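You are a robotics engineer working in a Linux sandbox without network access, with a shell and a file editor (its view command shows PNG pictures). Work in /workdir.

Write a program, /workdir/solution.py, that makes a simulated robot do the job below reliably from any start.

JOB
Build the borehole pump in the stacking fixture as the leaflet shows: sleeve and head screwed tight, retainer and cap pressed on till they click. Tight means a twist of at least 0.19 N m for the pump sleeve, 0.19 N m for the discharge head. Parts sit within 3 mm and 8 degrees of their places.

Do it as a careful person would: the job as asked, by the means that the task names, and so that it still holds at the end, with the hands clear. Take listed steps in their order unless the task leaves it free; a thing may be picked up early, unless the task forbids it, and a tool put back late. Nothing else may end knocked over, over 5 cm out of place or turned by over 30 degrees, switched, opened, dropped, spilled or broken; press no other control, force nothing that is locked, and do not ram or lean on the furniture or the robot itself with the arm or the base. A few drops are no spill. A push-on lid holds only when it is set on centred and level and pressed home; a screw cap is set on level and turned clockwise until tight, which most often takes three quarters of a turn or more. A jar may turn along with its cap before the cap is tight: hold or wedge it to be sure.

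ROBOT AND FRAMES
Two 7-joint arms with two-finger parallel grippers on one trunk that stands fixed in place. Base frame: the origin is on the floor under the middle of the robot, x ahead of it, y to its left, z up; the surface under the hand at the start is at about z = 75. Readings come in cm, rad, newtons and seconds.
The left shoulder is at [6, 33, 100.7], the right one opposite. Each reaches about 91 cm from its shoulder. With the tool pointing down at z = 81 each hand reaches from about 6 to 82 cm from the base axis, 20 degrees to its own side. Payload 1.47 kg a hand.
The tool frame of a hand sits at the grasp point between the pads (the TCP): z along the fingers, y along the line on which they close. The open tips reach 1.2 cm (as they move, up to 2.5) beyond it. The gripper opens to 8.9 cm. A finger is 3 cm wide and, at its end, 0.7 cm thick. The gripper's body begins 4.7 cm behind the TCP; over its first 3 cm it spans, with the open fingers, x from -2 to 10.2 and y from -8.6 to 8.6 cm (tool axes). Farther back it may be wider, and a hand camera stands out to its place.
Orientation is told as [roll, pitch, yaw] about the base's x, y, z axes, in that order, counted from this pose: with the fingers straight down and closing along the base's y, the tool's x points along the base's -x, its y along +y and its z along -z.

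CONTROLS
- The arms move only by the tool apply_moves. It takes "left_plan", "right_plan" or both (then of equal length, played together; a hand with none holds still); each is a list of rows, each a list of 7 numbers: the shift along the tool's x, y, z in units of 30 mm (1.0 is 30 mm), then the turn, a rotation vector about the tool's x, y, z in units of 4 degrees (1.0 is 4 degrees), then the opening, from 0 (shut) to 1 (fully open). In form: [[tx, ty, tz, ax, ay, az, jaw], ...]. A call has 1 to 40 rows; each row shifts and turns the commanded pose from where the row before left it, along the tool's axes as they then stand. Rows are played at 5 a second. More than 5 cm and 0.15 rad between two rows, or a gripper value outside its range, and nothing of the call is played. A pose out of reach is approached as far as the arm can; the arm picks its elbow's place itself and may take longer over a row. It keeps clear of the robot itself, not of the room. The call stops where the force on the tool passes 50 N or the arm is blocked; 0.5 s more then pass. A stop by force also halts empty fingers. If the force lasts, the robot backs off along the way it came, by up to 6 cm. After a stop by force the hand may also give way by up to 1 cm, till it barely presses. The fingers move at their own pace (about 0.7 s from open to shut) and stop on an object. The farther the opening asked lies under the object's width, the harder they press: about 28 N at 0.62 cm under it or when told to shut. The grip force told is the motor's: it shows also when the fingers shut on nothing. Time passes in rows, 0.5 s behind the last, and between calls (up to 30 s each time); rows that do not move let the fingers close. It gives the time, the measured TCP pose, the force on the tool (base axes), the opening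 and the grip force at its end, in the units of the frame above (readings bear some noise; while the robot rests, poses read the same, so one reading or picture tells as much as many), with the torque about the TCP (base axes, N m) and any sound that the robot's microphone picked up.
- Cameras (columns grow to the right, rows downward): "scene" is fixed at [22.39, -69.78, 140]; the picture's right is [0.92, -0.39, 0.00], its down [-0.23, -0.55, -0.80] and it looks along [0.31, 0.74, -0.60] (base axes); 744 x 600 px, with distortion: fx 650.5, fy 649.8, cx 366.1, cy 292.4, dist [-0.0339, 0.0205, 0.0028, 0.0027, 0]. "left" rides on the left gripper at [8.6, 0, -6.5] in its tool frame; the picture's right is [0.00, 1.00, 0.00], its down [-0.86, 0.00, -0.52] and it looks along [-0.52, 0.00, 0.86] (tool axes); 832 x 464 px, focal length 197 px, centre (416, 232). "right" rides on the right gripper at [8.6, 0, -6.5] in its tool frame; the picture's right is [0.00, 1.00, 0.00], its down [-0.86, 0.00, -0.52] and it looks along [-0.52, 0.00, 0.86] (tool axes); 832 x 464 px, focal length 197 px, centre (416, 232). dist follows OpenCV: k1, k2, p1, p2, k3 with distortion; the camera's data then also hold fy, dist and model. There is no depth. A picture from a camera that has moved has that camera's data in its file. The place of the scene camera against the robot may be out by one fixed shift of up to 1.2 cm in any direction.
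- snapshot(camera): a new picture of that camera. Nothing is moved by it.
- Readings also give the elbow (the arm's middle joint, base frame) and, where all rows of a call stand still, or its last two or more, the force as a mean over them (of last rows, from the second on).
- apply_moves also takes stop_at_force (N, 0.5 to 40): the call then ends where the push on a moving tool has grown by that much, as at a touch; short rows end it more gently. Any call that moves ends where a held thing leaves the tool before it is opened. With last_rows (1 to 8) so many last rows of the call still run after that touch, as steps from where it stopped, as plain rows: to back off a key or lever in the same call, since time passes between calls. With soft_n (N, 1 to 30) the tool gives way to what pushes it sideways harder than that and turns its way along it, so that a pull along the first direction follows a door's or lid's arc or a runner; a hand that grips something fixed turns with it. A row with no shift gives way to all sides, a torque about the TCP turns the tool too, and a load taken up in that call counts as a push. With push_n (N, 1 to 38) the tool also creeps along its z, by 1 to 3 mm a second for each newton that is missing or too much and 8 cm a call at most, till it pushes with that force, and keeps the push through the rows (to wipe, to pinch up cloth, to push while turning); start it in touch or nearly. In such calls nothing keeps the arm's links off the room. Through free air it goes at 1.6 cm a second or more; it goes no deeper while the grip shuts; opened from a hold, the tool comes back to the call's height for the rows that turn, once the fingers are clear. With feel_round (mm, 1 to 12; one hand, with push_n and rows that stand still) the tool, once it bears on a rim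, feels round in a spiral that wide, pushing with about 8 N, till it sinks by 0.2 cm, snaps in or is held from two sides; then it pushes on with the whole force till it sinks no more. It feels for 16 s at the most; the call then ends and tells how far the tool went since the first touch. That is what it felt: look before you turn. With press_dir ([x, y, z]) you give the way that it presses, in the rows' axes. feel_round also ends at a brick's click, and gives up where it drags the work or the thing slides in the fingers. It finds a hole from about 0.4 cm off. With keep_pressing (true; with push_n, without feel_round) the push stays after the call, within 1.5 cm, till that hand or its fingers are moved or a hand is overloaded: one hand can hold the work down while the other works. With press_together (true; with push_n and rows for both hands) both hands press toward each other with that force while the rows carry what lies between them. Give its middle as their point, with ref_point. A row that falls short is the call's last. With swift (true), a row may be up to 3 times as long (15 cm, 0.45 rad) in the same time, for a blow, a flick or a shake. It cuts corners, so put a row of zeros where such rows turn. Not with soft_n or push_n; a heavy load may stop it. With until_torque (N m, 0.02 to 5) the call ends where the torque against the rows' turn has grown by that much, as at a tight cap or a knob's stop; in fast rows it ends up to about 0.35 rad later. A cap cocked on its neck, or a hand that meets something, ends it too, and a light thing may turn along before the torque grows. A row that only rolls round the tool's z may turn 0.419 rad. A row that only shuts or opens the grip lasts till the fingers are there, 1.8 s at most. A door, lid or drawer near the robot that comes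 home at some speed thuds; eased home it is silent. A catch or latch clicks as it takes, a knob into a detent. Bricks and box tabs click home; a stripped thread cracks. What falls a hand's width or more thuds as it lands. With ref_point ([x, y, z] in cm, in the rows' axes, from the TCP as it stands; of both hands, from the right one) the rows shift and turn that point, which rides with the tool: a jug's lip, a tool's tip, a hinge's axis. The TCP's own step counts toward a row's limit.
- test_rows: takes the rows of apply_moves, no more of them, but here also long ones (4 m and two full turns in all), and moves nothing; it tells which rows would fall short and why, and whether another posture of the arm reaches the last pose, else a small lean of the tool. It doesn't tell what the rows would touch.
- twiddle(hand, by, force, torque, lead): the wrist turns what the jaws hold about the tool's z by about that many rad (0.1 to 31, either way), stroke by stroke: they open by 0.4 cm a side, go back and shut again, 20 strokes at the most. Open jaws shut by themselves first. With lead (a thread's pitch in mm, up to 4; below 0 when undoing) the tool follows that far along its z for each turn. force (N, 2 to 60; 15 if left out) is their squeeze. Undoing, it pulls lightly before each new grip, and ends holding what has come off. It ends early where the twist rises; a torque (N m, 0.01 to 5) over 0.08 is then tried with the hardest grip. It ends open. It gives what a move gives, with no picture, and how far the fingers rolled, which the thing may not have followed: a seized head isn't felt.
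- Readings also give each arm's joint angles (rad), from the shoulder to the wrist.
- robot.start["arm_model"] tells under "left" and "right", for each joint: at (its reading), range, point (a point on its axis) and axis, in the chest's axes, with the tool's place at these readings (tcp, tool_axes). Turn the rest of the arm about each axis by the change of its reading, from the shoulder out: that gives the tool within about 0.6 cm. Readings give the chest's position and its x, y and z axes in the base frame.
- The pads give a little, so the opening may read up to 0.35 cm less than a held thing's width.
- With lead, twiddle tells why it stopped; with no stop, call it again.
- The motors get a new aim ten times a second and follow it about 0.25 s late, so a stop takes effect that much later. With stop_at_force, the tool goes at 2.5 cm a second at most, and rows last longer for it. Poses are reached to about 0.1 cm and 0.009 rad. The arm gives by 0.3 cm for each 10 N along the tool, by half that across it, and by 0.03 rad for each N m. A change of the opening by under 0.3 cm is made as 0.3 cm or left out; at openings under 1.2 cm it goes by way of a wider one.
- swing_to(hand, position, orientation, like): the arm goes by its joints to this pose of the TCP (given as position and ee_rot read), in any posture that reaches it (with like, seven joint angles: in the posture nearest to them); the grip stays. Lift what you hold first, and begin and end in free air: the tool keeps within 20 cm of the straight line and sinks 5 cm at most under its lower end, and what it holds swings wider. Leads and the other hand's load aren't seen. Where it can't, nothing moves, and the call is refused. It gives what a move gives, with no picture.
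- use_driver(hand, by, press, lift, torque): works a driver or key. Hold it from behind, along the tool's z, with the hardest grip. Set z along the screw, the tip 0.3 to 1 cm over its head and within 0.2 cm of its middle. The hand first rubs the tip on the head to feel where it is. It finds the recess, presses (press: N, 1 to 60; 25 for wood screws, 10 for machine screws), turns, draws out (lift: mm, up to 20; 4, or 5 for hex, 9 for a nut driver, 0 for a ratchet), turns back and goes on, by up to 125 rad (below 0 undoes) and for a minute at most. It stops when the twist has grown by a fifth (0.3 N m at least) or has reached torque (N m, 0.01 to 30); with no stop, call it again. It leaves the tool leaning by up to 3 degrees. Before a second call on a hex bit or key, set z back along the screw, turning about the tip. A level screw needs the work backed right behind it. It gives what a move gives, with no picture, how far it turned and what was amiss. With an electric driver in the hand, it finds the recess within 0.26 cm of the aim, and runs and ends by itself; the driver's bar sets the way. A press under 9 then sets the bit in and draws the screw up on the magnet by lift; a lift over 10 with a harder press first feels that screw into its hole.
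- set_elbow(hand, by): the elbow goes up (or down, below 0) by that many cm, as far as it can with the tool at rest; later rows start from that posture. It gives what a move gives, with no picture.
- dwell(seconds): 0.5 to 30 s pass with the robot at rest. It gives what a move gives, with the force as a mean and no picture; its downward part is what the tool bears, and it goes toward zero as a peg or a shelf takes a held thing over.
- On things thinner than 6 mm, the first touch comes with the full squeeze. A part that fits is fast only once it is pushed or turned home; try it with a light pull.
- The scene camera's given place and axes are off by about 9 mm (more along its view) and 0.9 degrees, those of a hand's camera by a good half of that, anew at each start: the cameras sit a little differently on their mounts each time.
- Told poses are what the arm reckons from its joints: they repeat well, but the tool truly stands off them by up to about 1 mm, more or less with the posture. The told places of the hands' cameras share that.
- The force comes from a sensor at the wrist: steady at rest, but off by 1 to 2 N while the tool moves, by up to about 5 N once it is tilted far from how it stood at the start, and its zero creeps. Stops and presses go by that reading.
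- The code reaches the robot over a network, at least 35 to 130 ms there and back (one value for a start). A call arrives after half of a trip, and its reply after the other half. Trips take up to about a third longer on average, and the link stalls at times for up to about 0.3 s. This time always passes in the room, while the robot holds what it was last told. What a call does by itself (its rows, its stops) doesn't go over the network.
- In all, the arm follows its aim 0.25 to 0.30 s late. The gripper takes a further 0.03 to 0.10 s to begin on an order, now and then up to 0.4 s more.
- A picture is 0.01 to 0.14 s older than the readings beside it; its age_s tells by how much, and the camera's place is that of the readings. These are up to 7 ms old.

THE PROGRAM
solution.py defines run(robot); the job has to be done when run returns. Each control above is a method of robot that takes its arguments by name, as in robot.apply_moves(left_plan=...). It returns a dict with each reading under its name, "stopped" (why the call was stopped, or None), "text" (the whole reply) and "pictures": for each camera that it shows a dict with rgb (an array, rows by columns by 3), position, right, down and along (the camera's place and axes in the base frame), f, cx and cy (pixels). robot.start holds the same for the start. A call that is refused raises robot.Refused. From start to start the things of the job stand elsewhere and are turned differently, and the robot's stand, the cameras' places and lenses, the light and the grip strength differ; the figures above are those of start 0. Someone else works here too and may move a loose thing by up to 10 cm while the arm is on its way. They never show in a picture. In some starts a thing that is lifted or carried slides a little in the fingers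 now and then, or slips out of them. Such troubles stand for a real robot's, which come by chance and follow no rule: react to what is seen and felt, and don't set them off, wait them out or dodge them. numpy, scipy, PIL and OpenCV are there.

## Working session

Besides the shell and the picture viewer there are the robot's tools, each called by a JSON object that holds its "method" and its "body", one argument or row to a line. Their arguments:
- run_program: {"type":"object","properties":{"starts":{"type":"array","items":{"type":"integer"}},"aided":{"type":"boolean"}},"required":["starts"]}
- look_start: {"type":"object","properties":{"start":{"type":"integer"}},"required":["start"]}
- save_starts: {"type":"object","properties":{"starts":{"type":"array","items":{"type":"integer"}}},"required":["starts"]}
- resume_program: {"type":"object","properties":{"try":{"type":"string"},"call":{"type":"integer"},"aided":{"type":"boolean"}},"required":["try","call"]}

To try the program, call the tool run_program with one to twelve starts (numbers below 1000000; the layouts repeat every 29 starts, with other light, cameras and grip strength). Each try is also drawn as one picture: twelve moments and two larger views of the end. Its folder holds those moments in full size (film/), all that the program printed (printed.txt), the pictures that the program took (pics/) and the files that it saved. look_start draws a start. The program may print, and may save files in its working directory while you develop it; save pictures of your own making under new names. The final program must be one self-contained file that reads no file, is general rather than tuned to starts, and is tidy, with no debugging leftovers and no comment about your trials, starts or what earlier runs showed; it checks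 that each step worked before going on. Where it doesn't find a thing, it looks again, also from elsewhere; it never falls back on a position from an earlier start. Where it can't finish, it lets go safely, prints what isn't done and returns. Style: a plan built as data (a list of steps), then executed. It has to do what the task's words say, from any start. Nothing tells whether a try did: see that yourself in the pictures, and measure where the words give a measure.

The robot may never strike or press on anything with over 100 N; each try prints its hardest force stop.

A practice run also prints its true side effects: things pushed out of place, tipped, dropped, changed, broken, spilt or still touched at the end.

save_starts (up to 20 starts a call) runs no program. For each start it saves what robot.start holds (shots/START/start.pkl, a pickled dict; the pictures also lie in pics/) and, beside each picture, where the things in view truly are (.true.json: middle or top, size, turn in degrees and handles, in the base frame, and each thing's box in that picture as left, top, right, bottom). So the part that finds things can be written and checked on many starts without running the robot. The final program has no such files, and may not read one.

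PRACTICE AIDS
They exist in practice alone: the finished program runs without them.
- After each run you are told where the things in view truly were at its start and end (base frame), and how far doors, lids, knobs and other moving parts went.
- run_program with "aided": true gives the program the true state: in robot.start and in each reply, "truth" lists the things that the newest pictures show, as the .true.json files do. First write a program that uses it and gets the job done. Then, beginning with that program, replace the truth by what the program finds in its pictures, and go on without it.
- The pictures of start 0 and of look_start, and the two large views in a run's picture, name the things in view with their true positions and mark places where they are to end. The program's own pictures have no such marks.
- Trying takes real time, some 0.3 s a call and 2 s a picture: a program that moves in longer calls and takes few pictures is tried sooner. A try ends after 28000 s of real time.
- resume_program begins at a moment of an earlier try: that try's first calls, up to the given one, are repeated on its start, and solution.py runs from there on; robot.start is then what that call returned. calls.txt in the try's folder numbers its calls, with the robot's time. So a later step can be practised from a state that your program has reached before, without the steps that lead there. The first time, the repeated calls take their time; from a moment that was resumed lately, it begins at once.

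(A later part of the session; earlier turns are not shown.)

```bash
cd /workdir && cat src/k_builder.py
```

```text
# ---------------------------------------------------------------- building

SIXTH = np.pi / 3


class WayIn:
    """Weighs where the way in lies, as a change of x, y and spin, from the touches that did not find it."""

    def __init__(self, around, key, centred):
        shifts = [0.0] if centred else np.arange(-0.51, 0.52, 0.03)
        spins = np.radians(np.arange(-30, 30, 1.5)) if key else [0.0]
        grid = np.stack(np.meshgrid(shifts, shifts, spins, indexing="ij"), -1)
        self.prior = (1 + (grid[..., :2] ** 2).sum(-1) / 0.14 ** 2) ** -2 / (1 + (grid[..., 2] * key / 0.08) ** 2)
        self.guesses, self.key, self.centred = grid + around, key, centred
        self.misfits, self.heights = [], []

    def misfit(self, place):
        off = self.guesses - place
        return np.hypot(off[..., 0], off[..., 1]) * (not self.centred) + self.key * np.abs(wrap(off[..., 2], SIXTH))

    def note(self, aimed, touched, height):
        self.misfits.append(self.misfit(touched))
        self.heights.append(height)
        self.prior = self.prior * (0.03 + ramp(np.minimum(self.misfit(aimed), self.misfits[-1]), 0.03, 0.11))

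    def best(self):
        """The likeliest place. On a chamfer, a touch is the deeper the nearer it is to the way in."""
        misfits, heights = np.array(self.misfits), np.reshape(self.heights, (-1, 1, 1, 1))
        agreement = 0.0
        for slope in (0, 1, 2):
            floors = heights - slope * np.minimum(misfits, 0.25)
            agreement = agreement + np.prod(1 / (1 + ((floors - floors.mean(0)) / 0.08) ** 2), 0)
        weights = ndimage.gaussian_filter(self.prior * agreement, 1.0, mode="nearest")
        return self.guesses[np.unravel_index(weights.argmax(), weights.shape)]


class Builder(Handler):
    """Carries out the steps of the plan."""

    def fetch(self, step):
        """Takes up a part so that it can go to its seat; if need be it first stands it up or in a better place."""
        for _ in range(7):
            parts = self.seek(step.kind)
            if step.trial and parts[0].upright and not self.bench.sleeve_proved:
                self.try_out(step.trial)
                continue
            choice = self.choose_for(step, parts)
            if choice:
                self.pick(step, *choice)
                return choice[0]
            if not self.restand(step, parts):
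                break
        raise Trouble("the %s cannot be taken hold of" % step.kind)

    def try_out(self, trial):
        """Rests the head in the standing sleeve: how deep it sinks tells which end is up."""
        hand = self.fetch(trial)
        home = self.bench.on_floor(hand.origin.spot) if hand.origin.spot[2] < BENCH_Z + 1.5 else None
        self.insert(hand, trial)
        depth = trial.seat - self.height_of_load(hand)
        hand.move(hand.pos + 3 * UP, step=0.3)
        if abs(depth - trial.sinks / 2) > trial.sinks / 5:
            sleeve = self.bench.parts(trial.onto)[0]
            sleeve.become(sleeve.reversed() if depth > trial.sinks / 2 else sleeve)
            self.bench.sleeve_proved = True
        self.set_down(hand, home)

    def height_of_load(self, hand):
        self.check_load(hand, self.look(hand))
        return hand.held().pos[2] - BENCH_Z

    def sight_mouth(self, hand, step, view):
        """Where the axis of the part that takes the held one passes the height of entry."""
        if step.on_bench:
            self.confirm(self.bench.parts(step.onto)[0], view, blockers=[hand.held()])
        axis = self.base(hand, step)
        if not step.on_bench and step.onto != "shaft":
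            built = self.bench.last(step.onto)
            target = Part(built.kind, np.r_[axis[:2], built.pos[2]], built.rot)
            fitted, support = fit(target, [view], (0.1, 0.1, 0.05, 0, 0, 0), 4, self.bench.blockers(built) + [hand.held()])
            axis = fitted.pos if support > 0.6 else axis
        return np.r_[axis[:2], BENCH_Z + step.entry]

    def bring(self, hand, foot, spin, within=0.04):
        """Moves the held part upright to a place, till the measured pose bears that out."""
        hand.move(*pose_for(hand.load, foot, spin), step=1.0, rest=1)
        for _ in range(2):
            miss = foot - hand.held().pos
            if np.linalg.norm(miss[:2]) < within:
                break
            hand.move(hand.pos + miss, rest=1)

    def line_up(self, hand, step):
        """Brings the held part over its seat. Returns its spin and the place where it is to enter."""
        base, spins = self.base(hand, step), self.key_angle + SIXTH * np.arange(6) if step.key else SPINS
        spin = self.placing(hand, hand.load, base + step.seat * UP, step.entry + 2 - step.seat, spins)
        if spin is None:
            raise Setback("the %s cannot be brought to its seat as it is held" % step.kind)
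        pos, rot = pose_for(hand.load, base + (step.entry + 1.6) * UP, spin)
        obstacles = self.obstacles(hand)
        asides = [pos + shift * heading(yaw_of(rot)) for shift in (3.5, 2.0)]
        self.travel(hand, next((aside for aside in asides if hand.reaches(aside, rot, obstacles)
                                and headroom(aside, rot, hand.boxes(), obstacles) > 0.8), pos), rot)
        view = self.look(hand)
        self.check_load(hand, view)
        mouth = self.sight_mouth(hand, step, view)
        hand.move(*pose_for(hand.load, mouth + 1.6 * UP, spin), step=1.5)
        self.bring(hand, mouth + 0.5 * UP, spin)
        return spin, mouth

    def lower(self, hand, stations):
        """Lowers the held part through (foot, step) stations till it touches. Returns the foot's height."""
        offset, poses, start = hand.pos - hand.held().pos, [], (hand.pos, hand.rot)
        for foot, step in stations:
            if foot[2] + offset[2] < start[0][2]:
                poses += hand.line(start, (foot + offset, hand.rot), step)
                start = poses[-1]
        hand.play(poses, stop_at_force=6)
        return hand.held().pos[2] - BENCH_Z

    def insert(self, hand, step):
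        """Lowers the held part onto its seat, feeling for the way in where it is held up."""
        spin, mouth = self.line_up(hand, step)
        seat, change, way = np.r_[mouth[:2], BENCH_Z + step.seat], np.zeros(3), None
        narrow = mouth - min(2.2 if step.onto == "shaft" else 0.8, step.entry - step.seat) * UP
        stations = [(narrow, 0.14), (seat + 0.8 * UP, 0.45), (seat - (step.slack + 0.6) * UP, 0.12)]
        for touch in range(24):
            height = self.lower(hand, [(foot + np.r_[change[:2], 0], pace) for foot, pace in stations])
            believed = hand.held().pos
            if abs(height - step.seat) > step.slack and touch % 6 == 0:
                height = self.height_of_load(hand)
            if height < step.seat + step.slack:
                break
            if np.linalg.norm(hand.held().pos - believed) < 0.12:
                if way is None or height < min(way.heights) - 0.45:
                    at_key = abs(height - step.entry + 1.6 * (step.onto == "shaft")) < 0.6
                    way = WayIn(change, step.key * at_key, at_key and step.kind == "impeller")
                way.note(change, np.r_[(hand.held().pos - mouth)[:2], change[2]], height)
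                change = way.best()
            hand.move(hand.pos + 0.4 * UP)
            self.bring(hand, np.r_[mouth[:2] + change[:2], BENCH_Z + height + 0.4], spin + change[2], 0.06)
        if abs(height - step.seat) > step.slack + 0.25 * (height < step.seat):
            hand.move(hand.pos + (step.entry + 1.5 - height) * UP, step=1.0)
            raise Setback("the %s does not come to rest on its seat" % step.kind)
        if step.kind == "shaft" or step.key:
            self.key_angle = spin + change[2]

    def leave(self, hand):
        """Lets the held part go on the stack and lifts the fingers clear. Returns the part."""
        part = hand.held()
        self.let_go(hand, max(self.bench.top(), part.top) + 1.5)
        return part

    def release(self, hand, step):
        """Lets the part go and checks that it sits on its seat."""
        part, seated = self.leave(hand), Part(step.kind, self.axis[hand] + step.seat * UP)
        fitted, support = fit(seated, [self.look(hand)], (0.15, 0.15, 0.1, 0.01, 0.01, 0), 5, self.bench.blockers())
        if support < 0.6 or abs(fitted.pos[2] - seated.pos[2]) > 0.3:
            hand.lost = part
            raise Setback("the %s needs a second look" % step.kind)

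    def screw(self, hand, step):
        """Turns the part clockwise till the twist shows it to be tight, and checks that it has gone its turns."""
        part, rolled, tight = hand.held(), 0.0, False
        hand.load = None
        while not tight and rolled < 2 * THREAD:
            angle, stopped = hand.twiddle(24, torque=0.3)
            rolled, tight = rolled + max(angle, 1.0), "torque asked" in stopped
        if tight and rolled < 0.7 * THREAD:
            hand.twiddle(-rolled - 1)
        self.let_go(hand, part.top + 1.5)
        if not tight or rolled < 0.7 * THREAD:
            hand.lost = part
            raise Setback("the %s has not taken its thread" % step.kind)

    def click(self, hand, step):
        """Presses the part home with the shut fingertips till it is heard to snap in."""
        part = self.leave(hand)
        hand.grip(0)
        over = np.r_[part.middle[:2], part.top + tip_reach(0) + 0.3]
        for force in (28, 36):
            if "snap" not in hand.heard:
                hand.move(over, step=0.5, rest=1)
                hand.press(force)
        hand.move(over + 1.5 * UP, step=0.5)
        if "snap" not in hand.heard:
            hand.lost = part
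            raise Setback("the %s has not clicked home" % step.kind)

    def find_on_seat(self, hand, step):
        """The step's part where it stands on or over its seat, or None."""
        base, blockers = self.base(hand, step), self.bench.blockers() + [self.bench.fixture]
        ghost = Part(step.kind, base + step.entry * UP)
        views = [self.look(hand)]
        self.bench.loose.append(ghost)
        try:
            views += self.glances(hand, base + (step.seat + ghost.size.height / 2) * UP, 0.8)
        finally:
            self.bench.loose.remove(ghost)
        fits = [fit(Part(step.kind, base + height * UP), views, (0.15, 0.15, 0.2, 0.04, 0.04, 0), 3, blockers)
                for height in np.arange(step.seat - step.sinks, step.entry + 0.3, 0.45)]
        part, support = max(fits, key=lambda one: evidence(one[0], views, blockers))
        return part if support > 0.55 else None

    def recover(self, hand):
        """Finds out where a part has got to that has left the fingers. Returns whether its step is done."""
        lost, step = hand.lost, hand.errand
        hand.opening = lost.size.radius * 2 + 1
        self.let_go(hand, max(lost.top + 1.5, BENCH_Z + lost.size.height + 3))
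        part = None
        if np.linalg.norm(lost.pos - hand.origin.pos) < 4.5:
            part, support = self.bench.sight(hand.origin, [self.look(hand)])
            part = part if support > 0.6 else None
        seated = False
        if part is None and step.kind == lost.kind and (not step.on_bench or self.bench.parts(step.onto)) \
                and np.linalg.norm((lost.pos - self.base(hand, step))[:2]) < 4.5:
            part = self.find_on_seat(hand, step)
            seated = part is not None and step.finish == "release" and not step.on_bench \
                and abs(part.pos[2] - BENCH_Z - step.seat) < 0.35
        hand.lost = None
        if part is None:
            self.bench.loose.append(lost)
            self.bench.forget(lost, dropped=True)
        elif not seated:
            self.bench.loose.append(part)
        return seated

    def make_room(self):
        """Before the stack grows, moves away the parts that it would hem in."""
        bench, steps = self.bench, {step.kind: step for step in PLAN[2:]}
        for part in [part for part in bench.loose if part.kind in steps]:
            if part in bench.loose and np.linalg.norm((part.middle - bench.fixture.pos)[:2]) < (19 if part.lying else 15):
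                bench.built = [Part(step.kind, bench.fixture.pos + step.seat * UP)
                               for step in PLAN[:PLAN.index(steps[part.kind])]]
                hemmed = part.lying or not self.handy(part, steps[part.kind])
                bench.built = []
                if hemmed:
                    self.restand(steps[part.kind], [part])

    def build(self, step):
        if self.active.lost is not None and self.recover(self.active):
            return
        if self.active.load is not None:
            self.set_down(self.active)
        if not self.bench.built:
            self.make_room()
        hand = self.fetch(step)
        hand.heard = ""
        self.insert(hand, step)
        getattr(self, step.finish)(hand, step)

    def carry_out(self, step):
        for _ in range(8):
            try:
                self.build(step)
            except Setback as setback:
                print("Trying again:", setback)
            else:
                self.bench.built.append(Part(step.kind, self.bench.fixture.pos + (step.seat - step.sinks) * UP))
                return
        raise Trouble("the %s could not be fitted" % step.kind)

    def stand_clear(self):
        """Puts down what is still held, and takes the hand away from the work."""
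        for _ in range(3):
            try:
                if self.active.load is not None:
                    self.set_down(self.active)
                self.active.opening = FULL_GAP
                return self.park(self.active)
            except (Trouble, Setback, self.robot.Refused) as trouble:
                print("While standing clear:", trouble)


def run(robot):
    builder, done = Builder(robot), 0
    try:
        builder.survey()
        for step in PLAN:
            builder.carry_out(step)
            done += 1
        print("The pump is built.")
    except (Trouble, Setback, robot.Refused) as trouble:
        print("Stopped: %s. Not fitted: %s." % (trouble, ", ".join(step.kind for step in PLAN[done:])))
    builder.stand_clear()
```

```bash
cd /workdir && cat src/j_handler.py src/e_parts.py
```

```text
# ---------------------------------------------------------------- picking up and setting down

SPINS = np.radians(np.arange(0, 360, 15))
RELEASES = (0.79, 0.58, -1.05, 1.05, -0.79, -1.3, 1.3, -1.57, 1.57)    # leans of the tool when it has turned a part
QUARTER = np.radians(92)                                               # the most that one grasp turns a part
CROSSWISE = (-1.3, -1.57, 1.3, -1.05, 1.05, 1.57, 0.79)                # leans that take a lying shaft to its seat


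def pose_for(load, spot, spin, tilt=0.0):
    """The tool's pose that holds its load over a spot, upright or tilted so that the tool leans less."""
    rot = turn(spin * UP) @ load.rot.T
    rot = rot @ turn([0, np.sign(lean_of(rot)) * tilt, 0])
    held = Part(load.kind, rot @ load.pos, rot @ load.rot)
    short = held.spot[2] + 0.15 - lowest(np.zeros(3), rot, hand_boxes(held.width)[len(HAND_BODY):])
    return spot - held.spot + max(short, 0) * (spot[2] < BENCH_Z + 0.5) * UP, rot


def release_tilt(load):
    """The least tilt at which the hand can let its load go on the bench, so that it rights itself or lies."""
    rights = 0.75 * np.arctan2(load.size.outline[0, 0], load.size.height / 2)
    for tilt in [*np.arange(0, rights, 0.05), *np.radians(load.size.rests[1:])]:
        if lowest(*pose_for(load, BENCH_Z * UP, 0.0, tilt), HAND_BODY) > BENCH_Z + 0.45:
            return tilt
    return np.pi


def righting(part):
    """The tilt to which one grasp can bring a part, and the leans against its axis that do so."""
    goal = max(0.0, part.tilt - QUARTER)
    goal = np.pi / 2 if goal > 1.1 else goal
    return goal, Step.leans if part.upright else [np.sign(lean) * (goal + abs(lean)) for lean in RELEASES]


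class Handler(Scout):
    """Takes parts up and stands them down."""

    def base(self, hand, step):
        """The place on the bench over which a step is done."""
        return self.bench.parts(step.onto)[0].pos if step.on_bench else self.axis[hand]

    def placing(self, hand, load, spot, rise, spins=SPINS, tilt=0.0):
        """The best spin with which the hand can lower its load onto a spot from this height, or None."""
        around, stack = self.bench.surroundings(), self.bench.stack()
        fingers = hand_boxes((load.size.width if tilt == 0 and load.rot[2, 2] < -0.7 else load.size.band[0]) + 2)
        in_fixture = np.linalg.norm((spot - self.bench.fixture.pos)[:2]) < 2
        boxes, cramped = np.vstack([fingers, load.boxes()]) if tilt else fingers, None
        poses = {spin: pose_for(load, spot, spin, tilt) for spin in spins}
        for spin in sorted(spins, key=lambda spin: abs(hand.chain.twist(*poses[spin]) - np.pi)):
            pos, rot = poses[spin]
            if all(hand.reaches(pos + up * UP, rot, around) for up in (rise, 0)):
                room = min(headroom(pos, rot, boxes, around), 4 * headroom(pos, rot, HAND_BODY if in_fixture else boxes, stack))
                if room > 1.2:
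                    return spin
                if room > 0.4 and cramped is None:
                    cramped = spin
        return cramped

    def choose(self, parts, leans, serves):
        """The best hand, part, spin and lean for a grasp that serves its purpose, or None."""
        options, verdicts = [], {}
        for part in parts:
            for rank, lean in enumerate(leans):
                for spin in (0.0, np.pi) if part.lying else SPINS:
                    pos, rot = part.grasp(spin, lean)
                    if rot[2, 2] > -0.2 or lowest(pos, rot, HAND_BODY) < BENCH_Z + 0.45:
                        continue
                    for hand in self.hands:
                        across = max(0.0, hand.chain.side * (self.bench.fixture.pos[1] - pos[1]))
                        failed = sum(np.linalg.norm(rotvec_of(rot.T @ old)) < 0.5 for old in part.tried)
                        cost = 2 * rank + across / 6 + abs(hand.chain.twist(pos, rot) - np.pi) \
                            + (hand is not self.active) + 3 * failed
                        options.append((cost, hand, part, spin, lean, pos, rot))
        options.sort(key=lambda option: option[0])
        obstacles = {part: self.bench.obstacles(part) for part in parts}
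        for margin in (1.2, 0.6, 0.2):
            for _, hand, part, spin, lean, pos, rot in options:
                if verdicts.get((hand, lean)) is False \
                        or headroom(pos, rot, hand_boxes(part.width + 2), obstacles[part]) < margin \
                        or not all(hand.reaches(pos + up * UP, rot, obstacles[part]) for up in (0, 8)):
                    continue
                verdicts[hand, lean] = serves(hand, Part(part.kind, (part.pos - pos) @ rot, rot.T @ part.rot))
                if verdicts[hand, lean]:
                    return hand, part, spin, lean
        return None

    def choose_for(self, step, parts):
        """The best grasp that takes one of these parts straight to its seat, or None."""
        def serves(hand, load):
            seat = self.base(hand, step) + step.seat * UP
            return self.placing(hand, load, seat, step.entry + 2 - step.seat) is not None

        return self.choose([part for part in parts if part.upright], step.leans, serves) \
            or self.choose([part for part in parts if part.lying and part.kind == "shaft"], CROSSWISE, serves)

    def handy(self, part, step):
        """Whether a part could be taken from where it rests, for its step or to be stood up."""
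        if part.upright or part.kind == "shaft":
            return self.choose_for(step, [part]) is not None
        return self.choose([part], righting(part)[1], lambda hand, load: True) is not None

    def free_spots(self, hand, load, step, home=None):
        """Clear places of the bench where the hand can let its load go, the handy ones first: (spot, spin, tilt)."""
        middle, obstacles, tilt = self.bench.fixture.pos, self.bench.obstacles(), release_tilt(load)
        spots = middle + box_corners(np.arange(-17, 12, 2.0), np.arange(-44, 45, 2.0), [0])
        low = obstacles[obstacles[:, 2] < BENCH_Z + 22][::2, :2]
        rooms = np.array([np.linalg.norm(low - spot[:2], axis=1).min() for spot in spots])
        costs = np.linalg.norm(spots - middle - [-6, hand.chain.side * 18, 0], axis=1) - 4 * np.minimum(rooms, 11)
        best, awkward = [home] * (home is not None), []
        for index in np.argsort(costs):
            if len(best) < 50 and rooms[index] > load.size.radius + 2 \
                    and all(np.linalg.norm(spots[index] - spot) > 4.5 for spot in best):
                best.append(spots[index])
        for spot in best:
            for spins in [SPINS] if tilt == 0 else sorted(SPINS.reshape(-1, 3), key=lambda spins: abs(
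                    hand.chain.twist(*pose_for(load, spot, spins[1], tilt)) - np.pi)):
                spin = self.placing(hand, load, spot, 8, spins, tilt)
                if spin is not None:
                    pos, rot = pose_for(load, spot, spin, tilt)
                    if self.handy(Part(load.kind, pos + rot @ load.pos, rot @ load.rot), step):
                        yield spot, spin, tilt
                    else:
                        awkward.append((spot, spin, tilt))
        yield from awkward

    def foot_key(self, hand, part):
        """How far the housing's frame has to be turned for x to face a flat of its foot."""
        target = part.pos + 0.6 * UP
        views = self.glance(hand, target, np.pi, 0.52, 0.45, (20,), 2.0) \
            or self.glance(hand, target, np.pi, 0.6, 0.35, (27,), 2.0)
        for view in views:
            self.confirm(part, view)
        return foot_angle(part, views)

    def pick(self, step, hand, part, spin, lean):
        self.use(hand)
        key = self.foot_key(hand, part) if part.kind == "housing" and part.upright else 0.0
        hand.opening = min(part.width + 2, FULL_GAP)
        pos, rot = part.grasp(spin, lean)
        part.tried.append(rot)
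        rise = (max(BENCH_Z + 6.5, part.top + 1.5) - lowest(pos, rot, hand_boxes(part.width))) * UP
        self.travel(hand, pos + rise, rot)
        self.confirm(part, self.look(hand))
        pos, rot = part.grasp(spin, lean)
        try:
            if hand.move(pos + rise, rot) or hand.move(pos, step=0.5, rest=1, stop_at_force=8):
                raise Setback("the fingers met something on their way down to the %s" % part.kind)
            view = self.look(hand)
            self.confirm(part, view, 4)
            if part.kind == "impeller" and part.upright:
                key = bore_angle(part, [view])
            self.close(hand, part)
        except Setback:
            hand.grip(part.width + 2)
            hand.move(hand.pos + rise)
            if len(part.tried) > 1 and part in self.bench.loose:
                self.bench.forget(part, dropped=True)
            raise
        if part.kind == "shaft":
            key = np.arctan2(*(hand.at_rot[:, 1] @ part.rot)[1::-1])
        self.bench.loose.remove(part)
        hand.hold(part.moved(np.r_[0, 0, 0, key * part.rot[:, 2]]))
        hand.load.pos[1], hand.load_gap, hand.origin, hand.errand = 0.0, hand.gap, part, step
        on_stack = np.linalg.norm((part.pos - self.bench.fixture.pos)[:2]) < 2
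        hand.move(hand.pos + max(3, on_stack * (self.bench.top() + 1 - part.pos[2])) * UP, step=1.0)

    def close(self, hand, part):
        hand.grip(0)
        if part.kind == "shaft" and part.upright and 0.06 < hand.gap - part.width < 0.4:
            hand.grip(part.width + 1)
            hand.move(hand.pos, turn(0.35 * UP) @ hand.rot)
            hand.grip(0)
        if abs(hand.gap - part.width) > 0.35:
            raise Setback("the fingers did not close on the %s" % part.kind)

    def check_load(self, hand, view):
        """Takes from a view how the part sits in the fingers."""
        held, blockers = hand.held(), [self.bench.fixture] + self.bench.blockers()
        frame = dict(axes=hand.at_rot, pivot=hand.at + hand.at_rot[:, 2])
        near = fit(held, [view], (0.12, 0.06, 0.1, 0.004, 0.02, 0.004), 3, blockers, **frame)
        far = fit(held, [view], (0.5, 0.06, 0.5, 0.004, 0.15, 0.004), 14, blockers, **frame)
        hand.hold(far[0] if far[1] > near[1] + 0.08 else near[0])

    def let_go(self, hand, clear):
        """Opens the fingers and lifts them to a height."""
        hand.load = None
        hand.grip(max(hand.gap + 1.6, hand.opening))
        hand.move(hand.pos + max(0.5, clear - lowest(hand.pos, hand.rot, hand.boxes())) * UP, step=1.5, rest=1)

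    def set_down(self, hand, home=None):
        """Lets the held part go on a clear place of the bench, as upright as the grasp allows."""
        for place in islice(self.free_spots(hand, hand.load, hand.errand, home), 12):
            pos, rot = pose_for(hand.load, *place)
            views = self.look_from(hand, [(pos + 4 * UP, rot)])
            if views:
                break
        else:
            raise Trouble("there is no place to put the %s" % hand.load.kind)
        self.check_load(hand, views[0])
        pos, rot = pose_for(hand.load, *place)
        spare = lowest(pos, rot, hand_boxes(hand.gap)) - BENCH_Z - 0.1
        hand.move(pos + 1.0 * UP, rot, step=1.0, rest=1)
        hand.move(pos - np.clip(spare, 0, 0.8) * UP, step=0.12, stop_at_force=5)
        held, tilt = hand.held(), place[2]
        stays = tilt == 0 or (held.lying and held.size.height > 4 * held.size.radius)
        part = Part.resting(held.kind, self.bench.on_floor(held.spot), tilt * stays, held.yaw)
        self.let_go(hand, part.top + 1.5)
        self.bench.loose.append(part)
        if not stays:
            self.bench.forget(part, dropped=True)

    def restand(self, step, parts):
        """Stands one of these parts on a clear place, turned toward upright. Returns whether there was a way."""
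        for part in sorted(parts, key=lambda part: part.tilt):
            either_end = part.kind == "sleeve" and part.lying and not self.bench.sleeve_proved
            for tilt, leans in (righting(part), (part.tilt, [part.tilt + lean for lean in Step.leans])):
                choice = self.choose([part] + [part.reversed()] * either_end, leans, lambda hand, load:
                                     release_tilt(load) < tilt + 0.1 and any(self.free_spots(hand, load, step)))
                if choice:
                    hand, chosen, spin, lean = choice
                    part.become(chosen)
                    self.pick(step, hand, part, spin, lean)
                    self.set_down(hand)
                    return True
        return False


# ---------------------------------------------------------------- the parts

@dataclass(frozen=True)
class Kind:
    """A kind of part: its outline, how it is held and how it can come to rest."""
    pieces: tuple            # convex pieces of its outline, each of (radius, height) from the foot up
    width: float = 0.0       # between the pads, when it stands
    low: float = 0.0         # height over its foot at which the fingertips then end
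    band: tuple = ()         # where it is held when it has fallen: width, lowest and highest height
    colour: str = "steel"
    rests: tuple = (0,)      # tilts in degrees

    @cached_property
    def outline(self):
        return np.vstack(self.pieces)

    @cached_property
    def height(self):
        return self.outline[:, 1].max()

    @cached_property
    def radius(self):
        return self.outline[:, 0].max()

    @cached_property
    def surface(self):
        points = []
        for piece in self.pieces:
            outline = [(0, piece[0][1]), *piece, (0, piece[-1][1])]
            for (r0, z0), (r1, z1) in zip(outline, outline[1:]):
                for share in np.linspace(0, 1, int(np.hypot(r1 - r0, z1 - z0) / 0.9) + 2)[1:]:
                    radius = r0 + share * (r1 - r0)
                    points.append(ring(radius, z0 + share * (z1 - z0), int(radius * 7) + 4))
        return np.vstack(points)

    @cached_property
    def sections(self):
        """Radius and height of some cuts through it."""
        cuts = []
        for piece in self.pieces:
            radii, heights = np.transpose(piece)
            count = int(np.ptp(heights) / 1.5) + 2
            cuts += [(np.interp(z, heights, radii), z) for z in heights[0] + np.ptp(heights) * (np.arange(count) + 0.5) / count]
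        return cuts


KINDS = {
    "housing": Kind(([(2.3, 0), (2.8, 1.2), (2.8, 4.5), (2.4, 5.6)],),
                    5.55, 2.0, (5.55, 2.4, 3.4), "steel", (0, 90, 180)),
    "shaft": Kind(([(0.9, 0), (0.9, 2.5)], [(0.55, 2.5), (0.55, 12.2), (0.4, 13.8)]),
                  1.05, 9.6, (1.05, 9.6, 9.6), "steel", (0, 92)),
    "impeller": Kind(([(2.0, 0), (2.0, 1.0)], [(0.8, 1.0), (0.8, 2.4)]),
                     1.56, 1.2, (3.95, 0.5, 0.5), "white", (0, 90, 131, 180)),
    "diffuser": Kind(([(2.4, 0), (2.4, 2.4)],),
                     4.8, 0.45, (4.8, 1.2, 1.2), "black", (0, 90, 180)),
    "bearing": Kind(([(2.4, 0), (2.4, 1.2), (0.9, 1.6)],),
                    4.71, 0.25, (4.71, 0.6, 0.6), "yellow", (0, 90, 165, 180)),
    "sleeve": Kind(([(2.7, 0), (2.7, 13.4)],),
                   5.35, 8.5, (5.35, 3.4, 10.0), "steel", (0, 90)),
    "head": Kind(([(2.4, 0), (2.8, 1.55), (2.8, 2.8)], [(2.0, 2.8), (2.0, 5.0)]),
                 3.96, 3.05, (5.55, 2.2, 2.2), "yellow", (0, 90, 110, 180)),
    "poppet": Kind(([(1.1, 0), (1.4, 0.55), (1.4, 0.95)], [(0.6, 0.95), (0.6, 3.7)]),
                   1.2, 2.7, (2.75, 0.75, 0.75), "white", (0, 107)),
    "retainer": Kind(([(1.4, 0), (1.8, 0.6), (1.8, 1.8)],),
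                     3.55, 0.85, (3.55, 1.1, 1.1), "green", (0, 90, 180)),
    "cap": Kind(([(2.15, 0), (2.15, 1.3)],),
                4.23, 0.3, (4.23, 0.55, 0.55), "red", (0, 90, 180)),
    "fixture": Kind(([(3.8, 1.0), (3.8, 2.2)],)),
    "block": Kind(([(4.2, 0), (4.2, 0.6)], [(1.9, 0.6), (1.9, 2.4)])),
}
SHAFT_IN_BLOCK = 0.6


@dataclass(eq=False)
class Part:
    """A part at a pose: the middle of its foot and its axes."""
    kind: str
    pos: np.ndarray
    rot: np.ndarray = field(default_factory=lambda: np.eye(3))
    tried: list = field(default_factory=list)    # the tool's axes in each attempt to take it

    @classmethod
    def resting(cls, kind, spot, tilt=0.0, yaw=0.0):
        """A part that rests with its middle over a spot, its top tilted toward a heading."""
        part = cls(kind, np.zeros(3), turn(yaw * UP) @ turn([0, tilt, 0]))
        part.pos = spot - part.spot
        return part

    @property
    def shape(self):
        return SHAPES[self.kind]

    @property
    def size(self):
        return KINDS[self.kind]

    @property
    def tilt(self):
        return float(np.arccos(np.clip(self.rot[2, 2], -1, 1)))

    @property
    def yaw(self):
        return float(np.arctan2(self.rot[1, 2], self.rot[0, 2]))

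    @property
    def upright(self):
        return bool(self.rot[2, 2] > 0.9)

    @property
    def lying(self):
        return bool(abs(self.rot[2, 2]) < 0.9)

    @property
    def width(self):
        return self.size.width if self.upright else self.size.band[0]

    @property
    def middle(self):
        return self.world(self.size.height / 2 * UP)

    @property
    def top(self):
        return float(self.surface()[:, 2].max())

    @property
    def spot(self):
        """The place under its middle, at the height of its lowest point."""
        return np.r_[self.middle[:2], self.pos[2] + (self.size.outline @ [-np.sin(self.tilt), np.cos(self.tilt)]).min()]

    def local(self, points):
        return (points - self.pos) @ self.rot

    def world(self, points):
        return self.pos + np.asarray(points, float) @ self.rot.T

    def moved(self, change):
        return Part(self.kind, self.pos + change[:3], turn(change[3:6]) @ self.rot)

    def reversed(self):
        return Part(self.kind, self.world(self.size.height * UP), self.rot @ turn([0, np.pi, 0]))

    def become(self, other):
        self.pos, self.rot = other.pos, other.rot

    def surface(self):
        return self.world(self.size.surface)

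    def hulls(self):
        return [self.world(np.vstack([ring(r, z) for r, z in piece])) for piece in self.size.pieces]

    def boxes(self):
        heights = np.linspace(0, self.size.height, int(self.size.height / 2) + 2)
        slices = [self.world(np.vstack([ring(self.size.radius, a), ring(self.size.radius, b)]))
                  for a, b in zip(heights, heights[1:])]
        return np.array([(points.min(0), points.max(0)) for points in slices])

    def pattern(self):
        """Points that show the part's colour in this pose, and pairs of points around it."""
        inside = self.world(np.vstack([ring(0.75 * r, z, 6) for r, z in self.size.sections]))
        surface, ways = self.surface(), ring(1, 0, 8)
        around = [surface[(surface @ way).argmax()] + 0.7 * way for way in ways]
        if self.lying:
            around += [self.world([0, side * (r + 0.8), z]) for r, z in self.size.sections for side in (-1, 1)]
        around = np.array(around) * [1, 1, 0]
        return [(self.size.colour, inside)], outline_pairs(around, around + surface[:, 2].max() * UP)

    def grasp(self, spin, lean):
        """The tool's pose that holds this part, leant against the part's axis and spun about it."""
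        rot, tip = attitude(spin, lean), tip_reach(self.width)
        tool = self.rot @ rot
        if self.upright:
            along = -np.sign(rot[2, 0]) * min(0.5, abs(lean))
            height = self.size.low + (1.5 - abs(along)) * abs(np.sin(lean))
            return self.world(height * UP) - tool @ [along, 0, tip], tool
        # As far inside the pads as their lowest corner allows over what the part rests on.
        centre = self.world(self.size.band[2 if np.cos(lean) > 0 else 1] * UP)
        spare, sine, cosine = centre[2] - self.spot[2] - 0.18, max(abs(tool[2, 0]), 1e-3), max(-tool[2, 2], 1e-3)
        depth = min(max(1.0, self.size.radius - 0.9), max(spare / 2, spare - 1.5 * sine) / cosine)
        inset = min(1.5, (spare - depth * cosine) / sine + 0.01 / sine)
        return centre - tool @ [-np.sign(tool[2, 0]) * (1.5 - inset), 0, tip - depth], tool
```

```bash
cd /workdir && cat src/f_motion.py; cat dev/z_debug.py
```

```text
# ---------------------------------------------------------------- arms and clearance

class Trouble(Exception):
    """A step cannot be finished."""


class Setback(Exception):
    """Something did not go as planned; the step can be tried again."""


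class NoWay(Setback):
    """No free way leads to a pose; nothing has moved."""


def attitude(yaw, lean=0.0):
    """Tool axes: pointing down, leant toward the camera's side by lean, then turned about the vertical."""
    return turn(yaw * UP) @ turn([0, -lean, 0]) @ TOOL_DOWN


def yaw_of(rot):
    return float(np.arctan2(-rot[0, 1], rot[1, 1]))


def lean_of(rot):
    return float(np.arctan2(-rot[2, 0], -rot[2, 2]))


class Chain:
    """The kinematics of one arm."""

    def __init__(self, start, name):
        model = start["arm_model"][name]
        axes, origin = np.array(start["chest axes"]), np.array(start["chest position"])
        self.zero, self.range = np.array(model["at"]), np.array(model["range"])
        self.points, self.axes = np.array(model["point"]) @ axes + origin, np.array(model["axis"]) @ axes
        self.axes /= np.linalg.norm(self.axes, axis=1, keepdims=True)
        self.tcp = np.array(model["tcp"]) @ axes + origin
        self.rot = Rotation.from_matrix((np.array(model["tool_axes"]) @ axes).T).as_matrix()
        self.side = 1 if name == "left" else -1

    def forward(self, joints):
        rot, shift, points, axes = np.eye(3), np.zeros(3), [], []
        for point, axis, angle in zip(self.points, self.axes, joints - self.zero):
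            points.append(rot @ point + shift)
            axes.append(rot @ axis)
            step = turn(axis * angle)
            shift, rot = shift + rot @ (point - step @ point), rot @ step
        return rot @ self.tcp + shift, rot @ self.rot, np.array(points), np.array(axes)

    def bearing(self, pos):
        return float(np.arctan2(*(pos - self.points[0])[1::-1]))

    def twist(self, pos, rot):
        """The tool's yaw against the arm's bearing, from 0 to 2 pi; the wrist cannot pass through 0."""
        return (yaw_of(rot) - self.bearing(pos)) % (2 * np.pi)

    def solve(self, pos, rot, ease=0.2):
        """Joint angles for a pose, with the elbow up, or None where the pose is not well within reach."""
        joints = np.array([-self.side * self.bearing(pos), 0.1, 0, 1.8, 0, 1.2,
                           self.side * (self.twist(pos, rot) - np.pi)])
        for _ in range(24):
            at, at_rot, points, axes = self.forward(joints)
            error = np.r_[(pos - at) / 30, cv2.Rodrigues(rot @ at_rot.T)[0].ravel()]
            if np.abs(error).max() < 2e-3:
                margins = np.minimum(joints - self.range[:, 0], self.range[:, 1] - joints)
                return joints if margins.min() > ease and joints[3] > 2.5 * ease else None
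            arms = (at - points) / 30
            swings = axes[:, [1, 2, 0]] * arms[:, [2, 0, 1]] - axes[:, [2, 0, 1]] * arms[:, [1, 2, 0]]
            jacobian = np.hstack([swings, axes]).T * [1, 1, 0.5, 1, 1, 1, 1]
            step = jacobian.T @ np.linalg.solve(jacobian @ jacobian.T + 2e-3 * np.eye(6), error)
            joints = joints + step * [1, 1, 0.5, 1, 1, 1, 1] * min(1, 0.4 / np.abs(step).max())
        return None


HAND_BODY = np.array([((-2.8, -5.2, -7.5), (2.8, 5.2, -4.65)), ((-3.1, -5.2, -11), (3.1, 5.2, -7.5)),
                      ((-3.8, -5.2, -15), (3.8, 5.2, -11)), ((-5.8, -2.6, -11.7), (-3, 2.6, -7.5)),
                      ((7.2, -1.5, -8.8), (10.2, 1.5, -4.9)), ((3, -0.8, -12.6), (8, 0.8, -7.5)),
                      ((-4.5, -4.5, -21), (4.5, 4.5, -15)), ((-7, -7, -31), (7, 7, -21))])


def hand_boxes(gap):
    """The fingers, gripper, camera and wrist as boxes (low corner, high corner) in the tool's frame."""
    half, tip = gap / 2, tip_reach(gap)
    boxes = list(HAND_BODY)
    for low, high in (((-1.5, half, tip - 3.9), (1.5, half + 0.75, tip)),
                      ((-1.0, half, tip - 3.9), (1.0, half + 1.4, tip - 0.9)),
                      ((-1.4, max(half - 1.2, 0.9), tip - 5.7), (1.4, half + 2.6, tip - 3.9)),
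                      ((-1.0, 0.9, -8.5), (1.0, min(half + 5.0, 8.6), tip - 5.7))):
        boxes += [(low, high), ((low[0], -high[1], low[2]), (high[0], -low[1], high[2]))]
    return np.array(boxes)


def box_distances(points, boxes):
    """Signed distance from each point to the nearest box."""
    beyond = np.maximum(boxes[:, None, 0] - points, points - boxes[:, None, 1])
    return (np.linalg.norm(np.maximum(beyond, 0), axis=-1) + np.minimum(beyond.max(-1), 0)).min(0)


def clearance(pos, rot, boxes, obstacles):
    """The least distance between boxes that ride with the tool and the obstacle points."""
    local = (obstacles - pos) @ rot
    near = local[np.all((local > boxes[:, 0].min(0) - 4) & (local < boxes[:, 1].max(0) + 4), axis=1)]
    return min(4.0, float(box_distances(near, boxes).min())) if len(near) else 4.0


def headroom(pos, rot, boxes, obstacles):
    """The least clearance at a pose and on the way straight up from it."""
    return min(clearance(pos + rise * UP, rot, boxes, obstacles) for rise in (0, 2, 4, 7, 10))


def lowest(pos, rot, boxes):
    return float(pos[2] + np.minimum(boxes[:, 0] * rot[2], boxes[:, 1] * rot[2]).sum(1).min())


class Hand:
    """One arm with its gripper and camera. pos and rot are the commanded pose, at and at_rot the measured one."""

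    def __init__(self, robot, name):
        self.robot, self.name, self.chain = robot, name, Chain(robot.start, name)
        self.mount = np.zeros(6)
        self.load = None      # the part in the fingers, with its pose in the tool's frame
        self.load_gap = 0     # the fingers' gap on that part
        self.origin = None    # that part where it was picked up
        self.errand = None    # the step that it was picked up for
        self.lost = None      # a part that has left the fingers, where it was last
        self.heard = ""
        self.note(robot.start)
        self.pos, self.rot, self.opening = self.at, self.at_rot, FULL_GAP

    def note(self, reply):
        self.heard += str(reply.get("heard") or "")
        self.at = np.array(reply[self.name + "_position"], float)
        self.at_rot = Rotation.from_euler("xyz", reply[self.name + "_ee_rot"]).as_matrix() @ TOOL_DOWN
        self.gap, self.joints = reply[self.name + "_finger_gap"], np.array(reply[self.name + "_joint angles"])
        self.force = np.array(reply.get(self.name + "_mean force") or reply[self.name + "_force"], float)
        return reply

    def rest_here(self):
        self.pos, self.rot = self.at, self.at_rot

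    def view_of(self, reply):
        return View(reply["pictures"][self.name], self.at, self.at_rot, self.gap, self.mount)

    def held(self):
        """The part in the fingers, where it now is."""
        return Part(self.load.kind, self.at + self.at_rot @ self.load.pos, self.at_rot @ self.load.rot)

    def hold(self, part):
        self.load = Part(part.kind, (part.pos - self.at) @ self.at_rot, self.at_rot.T @ part.rot)

    def hulls(self):
        return [self.at + box_corners(*box.T) @ self.at_rot.T for box in hand_boxes(self.gap)]

    def boxes(self):
        boxes = hand_boxes(max(self.gap, self.opening))
        return boxes if self.load is None else np.vstack([boxes, self.load.boxes()])

    def play(self, poses, **options):
        """Plays one row for each pose. Returns why the robot stopped, or None."""
        for first in range(0, len(poses), 40):
            stations = [(self.pos, self.rot)] + poses[first:first + 40]
            rows = [[*((p1 - p0) @ r0 / 3.0), *(np.degrees(rotvec_of(r0.T @ r1)) / 4), self.opening / FULL_GAP]
                    for (p0, r0), (p1, r1) in zip(stations, stations[1:])]
            reply = self.note(self.robot.apply_moves(**{self.name + "_plan": np.array(rows).tolist()}, **options))
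            self.pos, self.rot = stations[-1]
            stopped = reply["stopped"] or ("it fell short" if np.linalg.norm(self.at - self.pos) > 1.0 else None)
            if stopped and "on the row's line" in reply["text"]:
                self.pos, self.rot = self.nearest(stations)
            elif stopped:
                self.rest_here()
            if np.linalg.norm(self.at - self.pos) > 0.4 or np.linalg.norm(rotvec_of(self.at_rot.T @ self.rot)) > 0.025:
                self.rest_here()
            if self.load is not None:
                self.feel_load(stopped or "")
            if stopped:
                return stopped
        return None

    def feel_load(self, stopped):
        """Notes from the fingers whether the load has slipped out, or down to its narrower end."""
        size = self.load.size
        if "left the tool" in stopped or self.gap < 0.7 * self.load_gap:
            self.lost, self.load = self.held(), None
            raise Setback("the %s slipped out of the fingers" % self.lost.kind)
        if self.gap < 0.9 * self.load_gap:
            self.load.pos = self.load.world(-max(size.height - size.low - 1.0, 0) * UP)
            self.load_gap = self.gap

    def nearest(self, stations):
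        """The pose on a way that is nearest to where the tool stands."""
        poses = []
        for (p0, _), (p1, r1) in zip(stations, stations[1:]):
            share = np.clip((self.at - p0) @ (p1 - p0) / max((p1 - p0) @ (p1 - p0), 1e-9), 0, 1)
            poses.append((p0 + share * (p1 - p0), r1))
        return min(poses, key=lambda pose: np.linalg.norm(pose[0] - self.at))

    def line(self, start, end, step=4.0):
        """Poses along a straight way, turning the way round that the wrist allows."""
        (p0, r0), (p1, r1) = start, end
        yaw0, yaw1 = yaw_of(r0), yaw_of(r1)
        swing = self.chain.twist(p1, r1) - self.chain.twist(p0, r0) + self.chain.bearing(p1) - self.chain.bearing(p0)
        if abs(swing) > 6.0 and np.linalg.norm(p1 - p0) < 6:
            swing = wrap(swing)
        rest = turn(-yaw0 * UP) @ r0
        tilt = rotvec_of(turn(-yaw1 * UP) @ r1 @ rest.T)
        count = int(max(np.linalg.norm(p1 - p0) / step, np.hypot(swing, np.linalg.norm(tilt)) / 0.14)) + 1
        return [(p0 + s * (p1 - p0), turn((yaw0 + s * swing) * UP) @ turn(s * tilt) @ rest)
                for s in np.linspace(0, 1, count + 1)[1:]]

    def path(self, goals, step=4.0):
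        stations = [(self.pos, self.rot)] + list(goals)
        return [pose for a, b in zip(stations, stations[1:]) for pose in self.line(a, b, step)]

    def move(self, pos, rot=None, step=4.0, rest=0, **options):
        goal = (np.asarray(pos, float), self.rot if rot is None else rot)
        return self.play(self.path([goal], step) + [goal] * rest, **options)

    def grip(self, opening):
        self.opening = float(np.clip(opening, 0, FULL_GAP))
        return self.play([(self.pos, self.rot)] * 2)

    def press(self, force):
        self.play([(self.pos, self.rot)] * 10, push_n=force)
        self.rest_here()

    def twiddle(self, angle, **options):
        """Turns what the fingers hold along a thread. Returns how far they rolled and why they stopped."""
        reply = self.note(self.robot.twiddle(hand=self.name, by=angle, force=20, lead=2.0 * np.sign(angle), **options))
        self.rest_here()
        return abs(reply.get("fingers rolled", 0)), reply["stopped"] or ""

    def unwind(self):
        """Rolls the wrist away from the end of its range."""
        way = self.chain.side * np.sign(self.joints[6])
        self.play([(self.pos, self.rot @ turn([0, 0, way * angle])) for angle in (0.3, 0.6, 0.9)])

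    def raise_elbow(self):
        """Brings the arm back to its plain posture, if it has strayed from it."""
        joints = self.chain.solve(self.pos, self.rot)
        if joints is None or abs(self.joints[2] - joints[2]) < 0.5:
            return
        try:
            self.note(self.robot.swing_to(hand=self.name, position=self.pos.tolist(), like=joints.tolist(),
                                          orientation=Rotation.from_matrix(self.rot @ TOOL_DOWN).as_euler("xyz").tolist()))
        except self.robot.Refused:
            return
        self.rest_here()

    def reaches(self, pos, rot, obstacles, ease=0.2):
        """Whether the arm reaches a pose with its joints at ease and its forearm clear."""
        joints = self.chain.solve(pos, rot, ease) if abs(self.chain.twist(pos, rot) - np.pi) < 3.1 - 3 * ease else None
        if joints is None or joints[5] < 1.5 * ease or joints[3] > 3.15 - 1.5 * ease:
            return False
        shoulder, elbow, wrist = self.chain.forward(joints)[2][[1, 3, 5]]
        shares = np.clip((obstacles - elbow) @ (wrist - elbow) / np.sum((wrist - elbow) ** 2), 0, 1)
        return np.linalg.norm(obstacles - elbow - np.outer(shares, wrist - elbow), axis=1).min() > 6 + 10 * ease \
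            and np.linalg.norm(wrist - shoulder * [1, -1, 1]) > 22 + 10 * ease

    def ceiling(self, pos, rot):
        """How high the tool can rise straight up from a pose."""
        height = pos[2]
        while height < BENCH_Z + 38 and self.chain.solve(np.r_[pos[:2], height + 4], rot) is not None:
            height += 2.5
        return height

    def ways(self, goal, hubs):
        """Kinds of way to a pose, the plainest first: up, across and down; by way of a hub; by scattered stations."""
        ends = [(self.pos, self.rot), goal]
        tops, chance = [self.ceiling(*end) for end in ends], np.random.default_rng(0)
        levels = np.arange(min(self.pos[2], goal[0][2]), BENCH_Z + 39, 2.5)

        def way(heights, vias):
            first, last = [(np.r_[p[:2], np.clip(h, p[2], top)], r) for (p, r), h, top in zip(ends, heights, tops)]
            return [first, *vias, last]

        def station(near, rot):
            pos = np.r_[near[:2] + chance.uniform((-22, -20), (2, 20)), BENCH_Z + chance.uniform(10, 34)]
            twist = np.pi + chance.uniform(0.3, 1.0) * (self.chain.twist(near, rot) - np.pi)
            return pos, attitude(self.chain.bearing(pos) + twist, chance.uniform() * lean_of(rot) - chance.uniform(0, 0.4))

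        yield (way((z, z), []) for z in levels)
        yield (way((z, z), [(np.r_[hub, z], rot) for rot in rots])
               for rots in ([goal[1]], [self.rot], [self.rot, goal[1]]) for hub in hubs for z in levels)
        yield (way(BENCH_Z + chance.uniform(8, 34, 2), [station(*end) for end in ends if chance.uniform() < 0.8])
               for _ in range(400))

    def route(self, pos, rot, obstacles, hubs):
        """Stations of a free way to a pose."""
        boxes, best, best_margin = self.boxes(), None, 0.3
        for ways, enough in zip(self.ways((pos, rot), hubs), (1.2, 0.7, 0.3)):
            for stations in ways:
                way = stations[:1] + [pose for a, b in zip(stations, stations[1:]) for pose in self.line(a, b, 2.0)]
                margin = 4.0
                for p, r in way[::-1]:
                    if margin > best_margin:
                        margin = min(margin, lowest(p, r, boxes) - BENCH_Z - 4, clearance(p, r, boxes, obstacles))
                if margin > best_margin and all(self.reaches(*pose, obstacles, 0.1) for pose in way[2:-1:3]):
                    best, best_margin = stations + [(pos, rot)], margin
                if best_margin > 1.5:
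                    break
            if best_margin > enough:
                return best
        raise NoWay("there is no free way for the %s hand" % self.name)


# ================================================================ development only
import pickle as _pickle, time as _time, traceback as _traceback
_LOG = []
_REPLIES = []
_NOW = [0, 0.0]


def _r(v, n=2):
    return np.round(np.asarray(v, float), n).tolist()


def _log(*a):
    _LOG.append("[%d %.0fs] " % tuple(_NOW) + " ".join(str(x) for x in a))


class _Robot:
    def __init__(self, robot):
        self._robot, self.start, self.Refused = robot, robot.start, robot.Refused
        self._keep("start", {}, robot.start)

    def _keep(self, name, kw, reply):
        r = dict(reply)
        r["pictures"] = {c: {k: v for k, v in p.items() if k != "rgb"} for c, p in (reply.get("pictures") or {}).items()}
        _REPLIES.append((name, kw, r))

    def __getattr__(self, name):
        def call(**kw):
            _NOW[0] += 1
            try:
                reply = getattr(self._robot, name)(**kw)
            except self.Refused as e:
                _log("REFUSED", name, e)
                _REPLIES.append((name, kw, str(e)))
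                raise
            _NOW[1] = reply.get("time_s", _NOW[1])
            self._keep(name, kw, reply)
            extra = [l for l in reply["text"].split("\n") if l and not l.startswith(("left_", "right_", "chest", "time_s", "truth")) and "joints allow" not in l and "stops so far" not in l]
            extra = [l.split("; the commanded")[0].replace("the force on the tool changed by as much as was asked", "touch") for l in extra]
            if name != "snapshot" and (reply.get("stopped") or extra):
                h = kw.get("hand") or ("left" if "left_plan" in kw else "right")
                _log("  <%s>" % name, " | ".join(extra)[:330], "F", reply.get(h + "_force"), "T", reply.get(h + "_torque"))
            return reply
        return call


def _trace(owner, name, show):
    inner = getattr(owner, name) if not isinstance(owner, dict) else owner[name]

    def wrapped(*a, **k):
        out = inner(*a, **k)
        try:
            text = show(out, *a, **k)
            if text:
                _log(text)
        except Exception as e:
            _log("trace error", name, repr(e))
        return out
    if isinstance(owner, dict):
        owner[name] = wrapped
    else:
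        setattr(owner, name, wrapped)


def _tilt(rot):
    return _r(np.degrees(rot[:2, 2]), 1)


_trace(globals(), "fit", lambda o, b, v, s, reach=6, *a, **k: not _QUIET and "    fit %s r%s sup %.2f at %s d %s tilt %s" % (
    b.kind, reach, o[1], _r(o[0].pos), _r(o[0].pos - b.pos), _tilt(o[0].rot)))
_trace(globals(), "calibrate", lambda o, m, f, v: "calib n%d %s fixture %s yaw %.3f sup %.2f" % (
    len(v), _r(m, 3), _r(o[0].pos), rotvec_of(o[0].rot)[2], o[1]))
_trace(globals(), "foot_angle", lambda o, b, v: "    foot_angle %.1f n%d" % (np.degrees(o), len(v)))
_trace(globals(), "bore_angle", lambda o, *a: "    bore_angle %.1f" % np.degrees(o))
_show = lambda p: "%s %s tilt %.0f yaw %.0f" % (p.kind, _r(p.spot, 1), np.degrees(p.tilt), np.degrees(p.yaw))
_trace(Bench, "search", lambda o, s, v, kinds, *a, **k: kinds and "search %s -> %s" % (
    kinds if len(kinds) < 5 else len(kinds), [(p.kind, _r(p.middle[:2], 1)) for p in s.loose if p.kind in kinds]))
_trace(Bench, "suspects", lambda o, *a: "suspects %s" % [_show(p) for p in o[:4]])
_trace(Bench, "examine", lambda o, s, p, v: "examine n%d %s sup %.2f" % (len(v), _show(o[0]), o[1]))
_trace(Bench, "forget", lambda o, s, p, dropped=False: "forget %s dropped %s" % (_show(p), dropped))
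_trace(Handler, "choose", lambda o, s, ps, *a: ps and not _QUIET and "choose " + ("None" if o is None else "%s %s spin %.0f lean %.2f" % (
    o[0].name, _show(o[1]), np.degrees(o[2]), o[3])))
_trace(Handler, "close", lambda o, s, h, p: "  closed gap %.2f joints %s" % (h.gap, _r(h.joints, 1)))
_trace(Handler, "set_down", lambda o, s, h, *a: "SET DOWN %s" % _show(s.bench.loose[-1]))
_trace(Hand, "move", lambda o, h, *a, **k: k.get("stop_at_force") == 5 and h.load and "  bench touch at %.2f %s" % (h.held().spot[2] - 75, bool(o)))
_trace(Builder, "sight_mouth", lambda o, s, h, st, *a: "  mouth-axis %s joints %s" % (_r(o - s.base(h, st)), _r(h.joints, 1)))
_trace(Builder, "lower", lambda o, s, h, *a: "  lowered to %.2f off axis %s F %s gap %.2f" % (
    o, _r((h.held().pos - s.base(h, h.errand))[:2]), _r(h.force, 1), h.gap))
_trace(Builder, "height_of_load", lambda o, *a: "  height %.2f" % o)
_trace(Builder, "try_out", lambda o, s, *a: "TRIAL proved %s tilt %s" % (s.bench.sleeve_proved, [round(p.tilt, 1) for p in s.bench.parts("sleeve")]))
_trace(Builder, "find_on_seat", lambda o, *a: "on seat: %s" % (o and _show(o)))
_trace(Builder, "recover", lambda o, *a: "recover -> %s" % o)
_trace(Hand, "press", lambda o, h, f: "  pressed %d at %s F %s" % (f, _r(h.at), _r(h.force, 1)))
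_trace(Builder, "carry_out", lambda o, s, step: "BUILT %s" % step.kind)
_QUIET = []


def _hush(owner, name):
    inner = getattr(owner, name)

    def wrapped(*a, **k):
        _QUIET.append(1)
        try:
            return inner(*a, **k)
        finally:
            _QUIET.pop()
    setattr(owner, name, wrapped)


for _n in ("search", "suspects", "examine"):
    _hush(Bench, _n)
_hush(Builder, "find_on_seat")
_hush(Handler, "handy")
_run, _print = run, print


def print(*a):
    _log("PRINT", *a)
    _print(*a)


def run(robot):
    t0 = _time.process_time()
    try:
        _run(_Robot(robot))
    except Exception:
        _log(_traceback.format_exc())
        _print(_traceback.format_exc()[-600:])
    _log("cpu %.0f s" % (_time.process_time() - t0))
    open("log.txt", "w").write("\n".join(_LOG) + "\n")
    _pickle.dump(_REPLIES, open("replies.pkl", "wb"))
```

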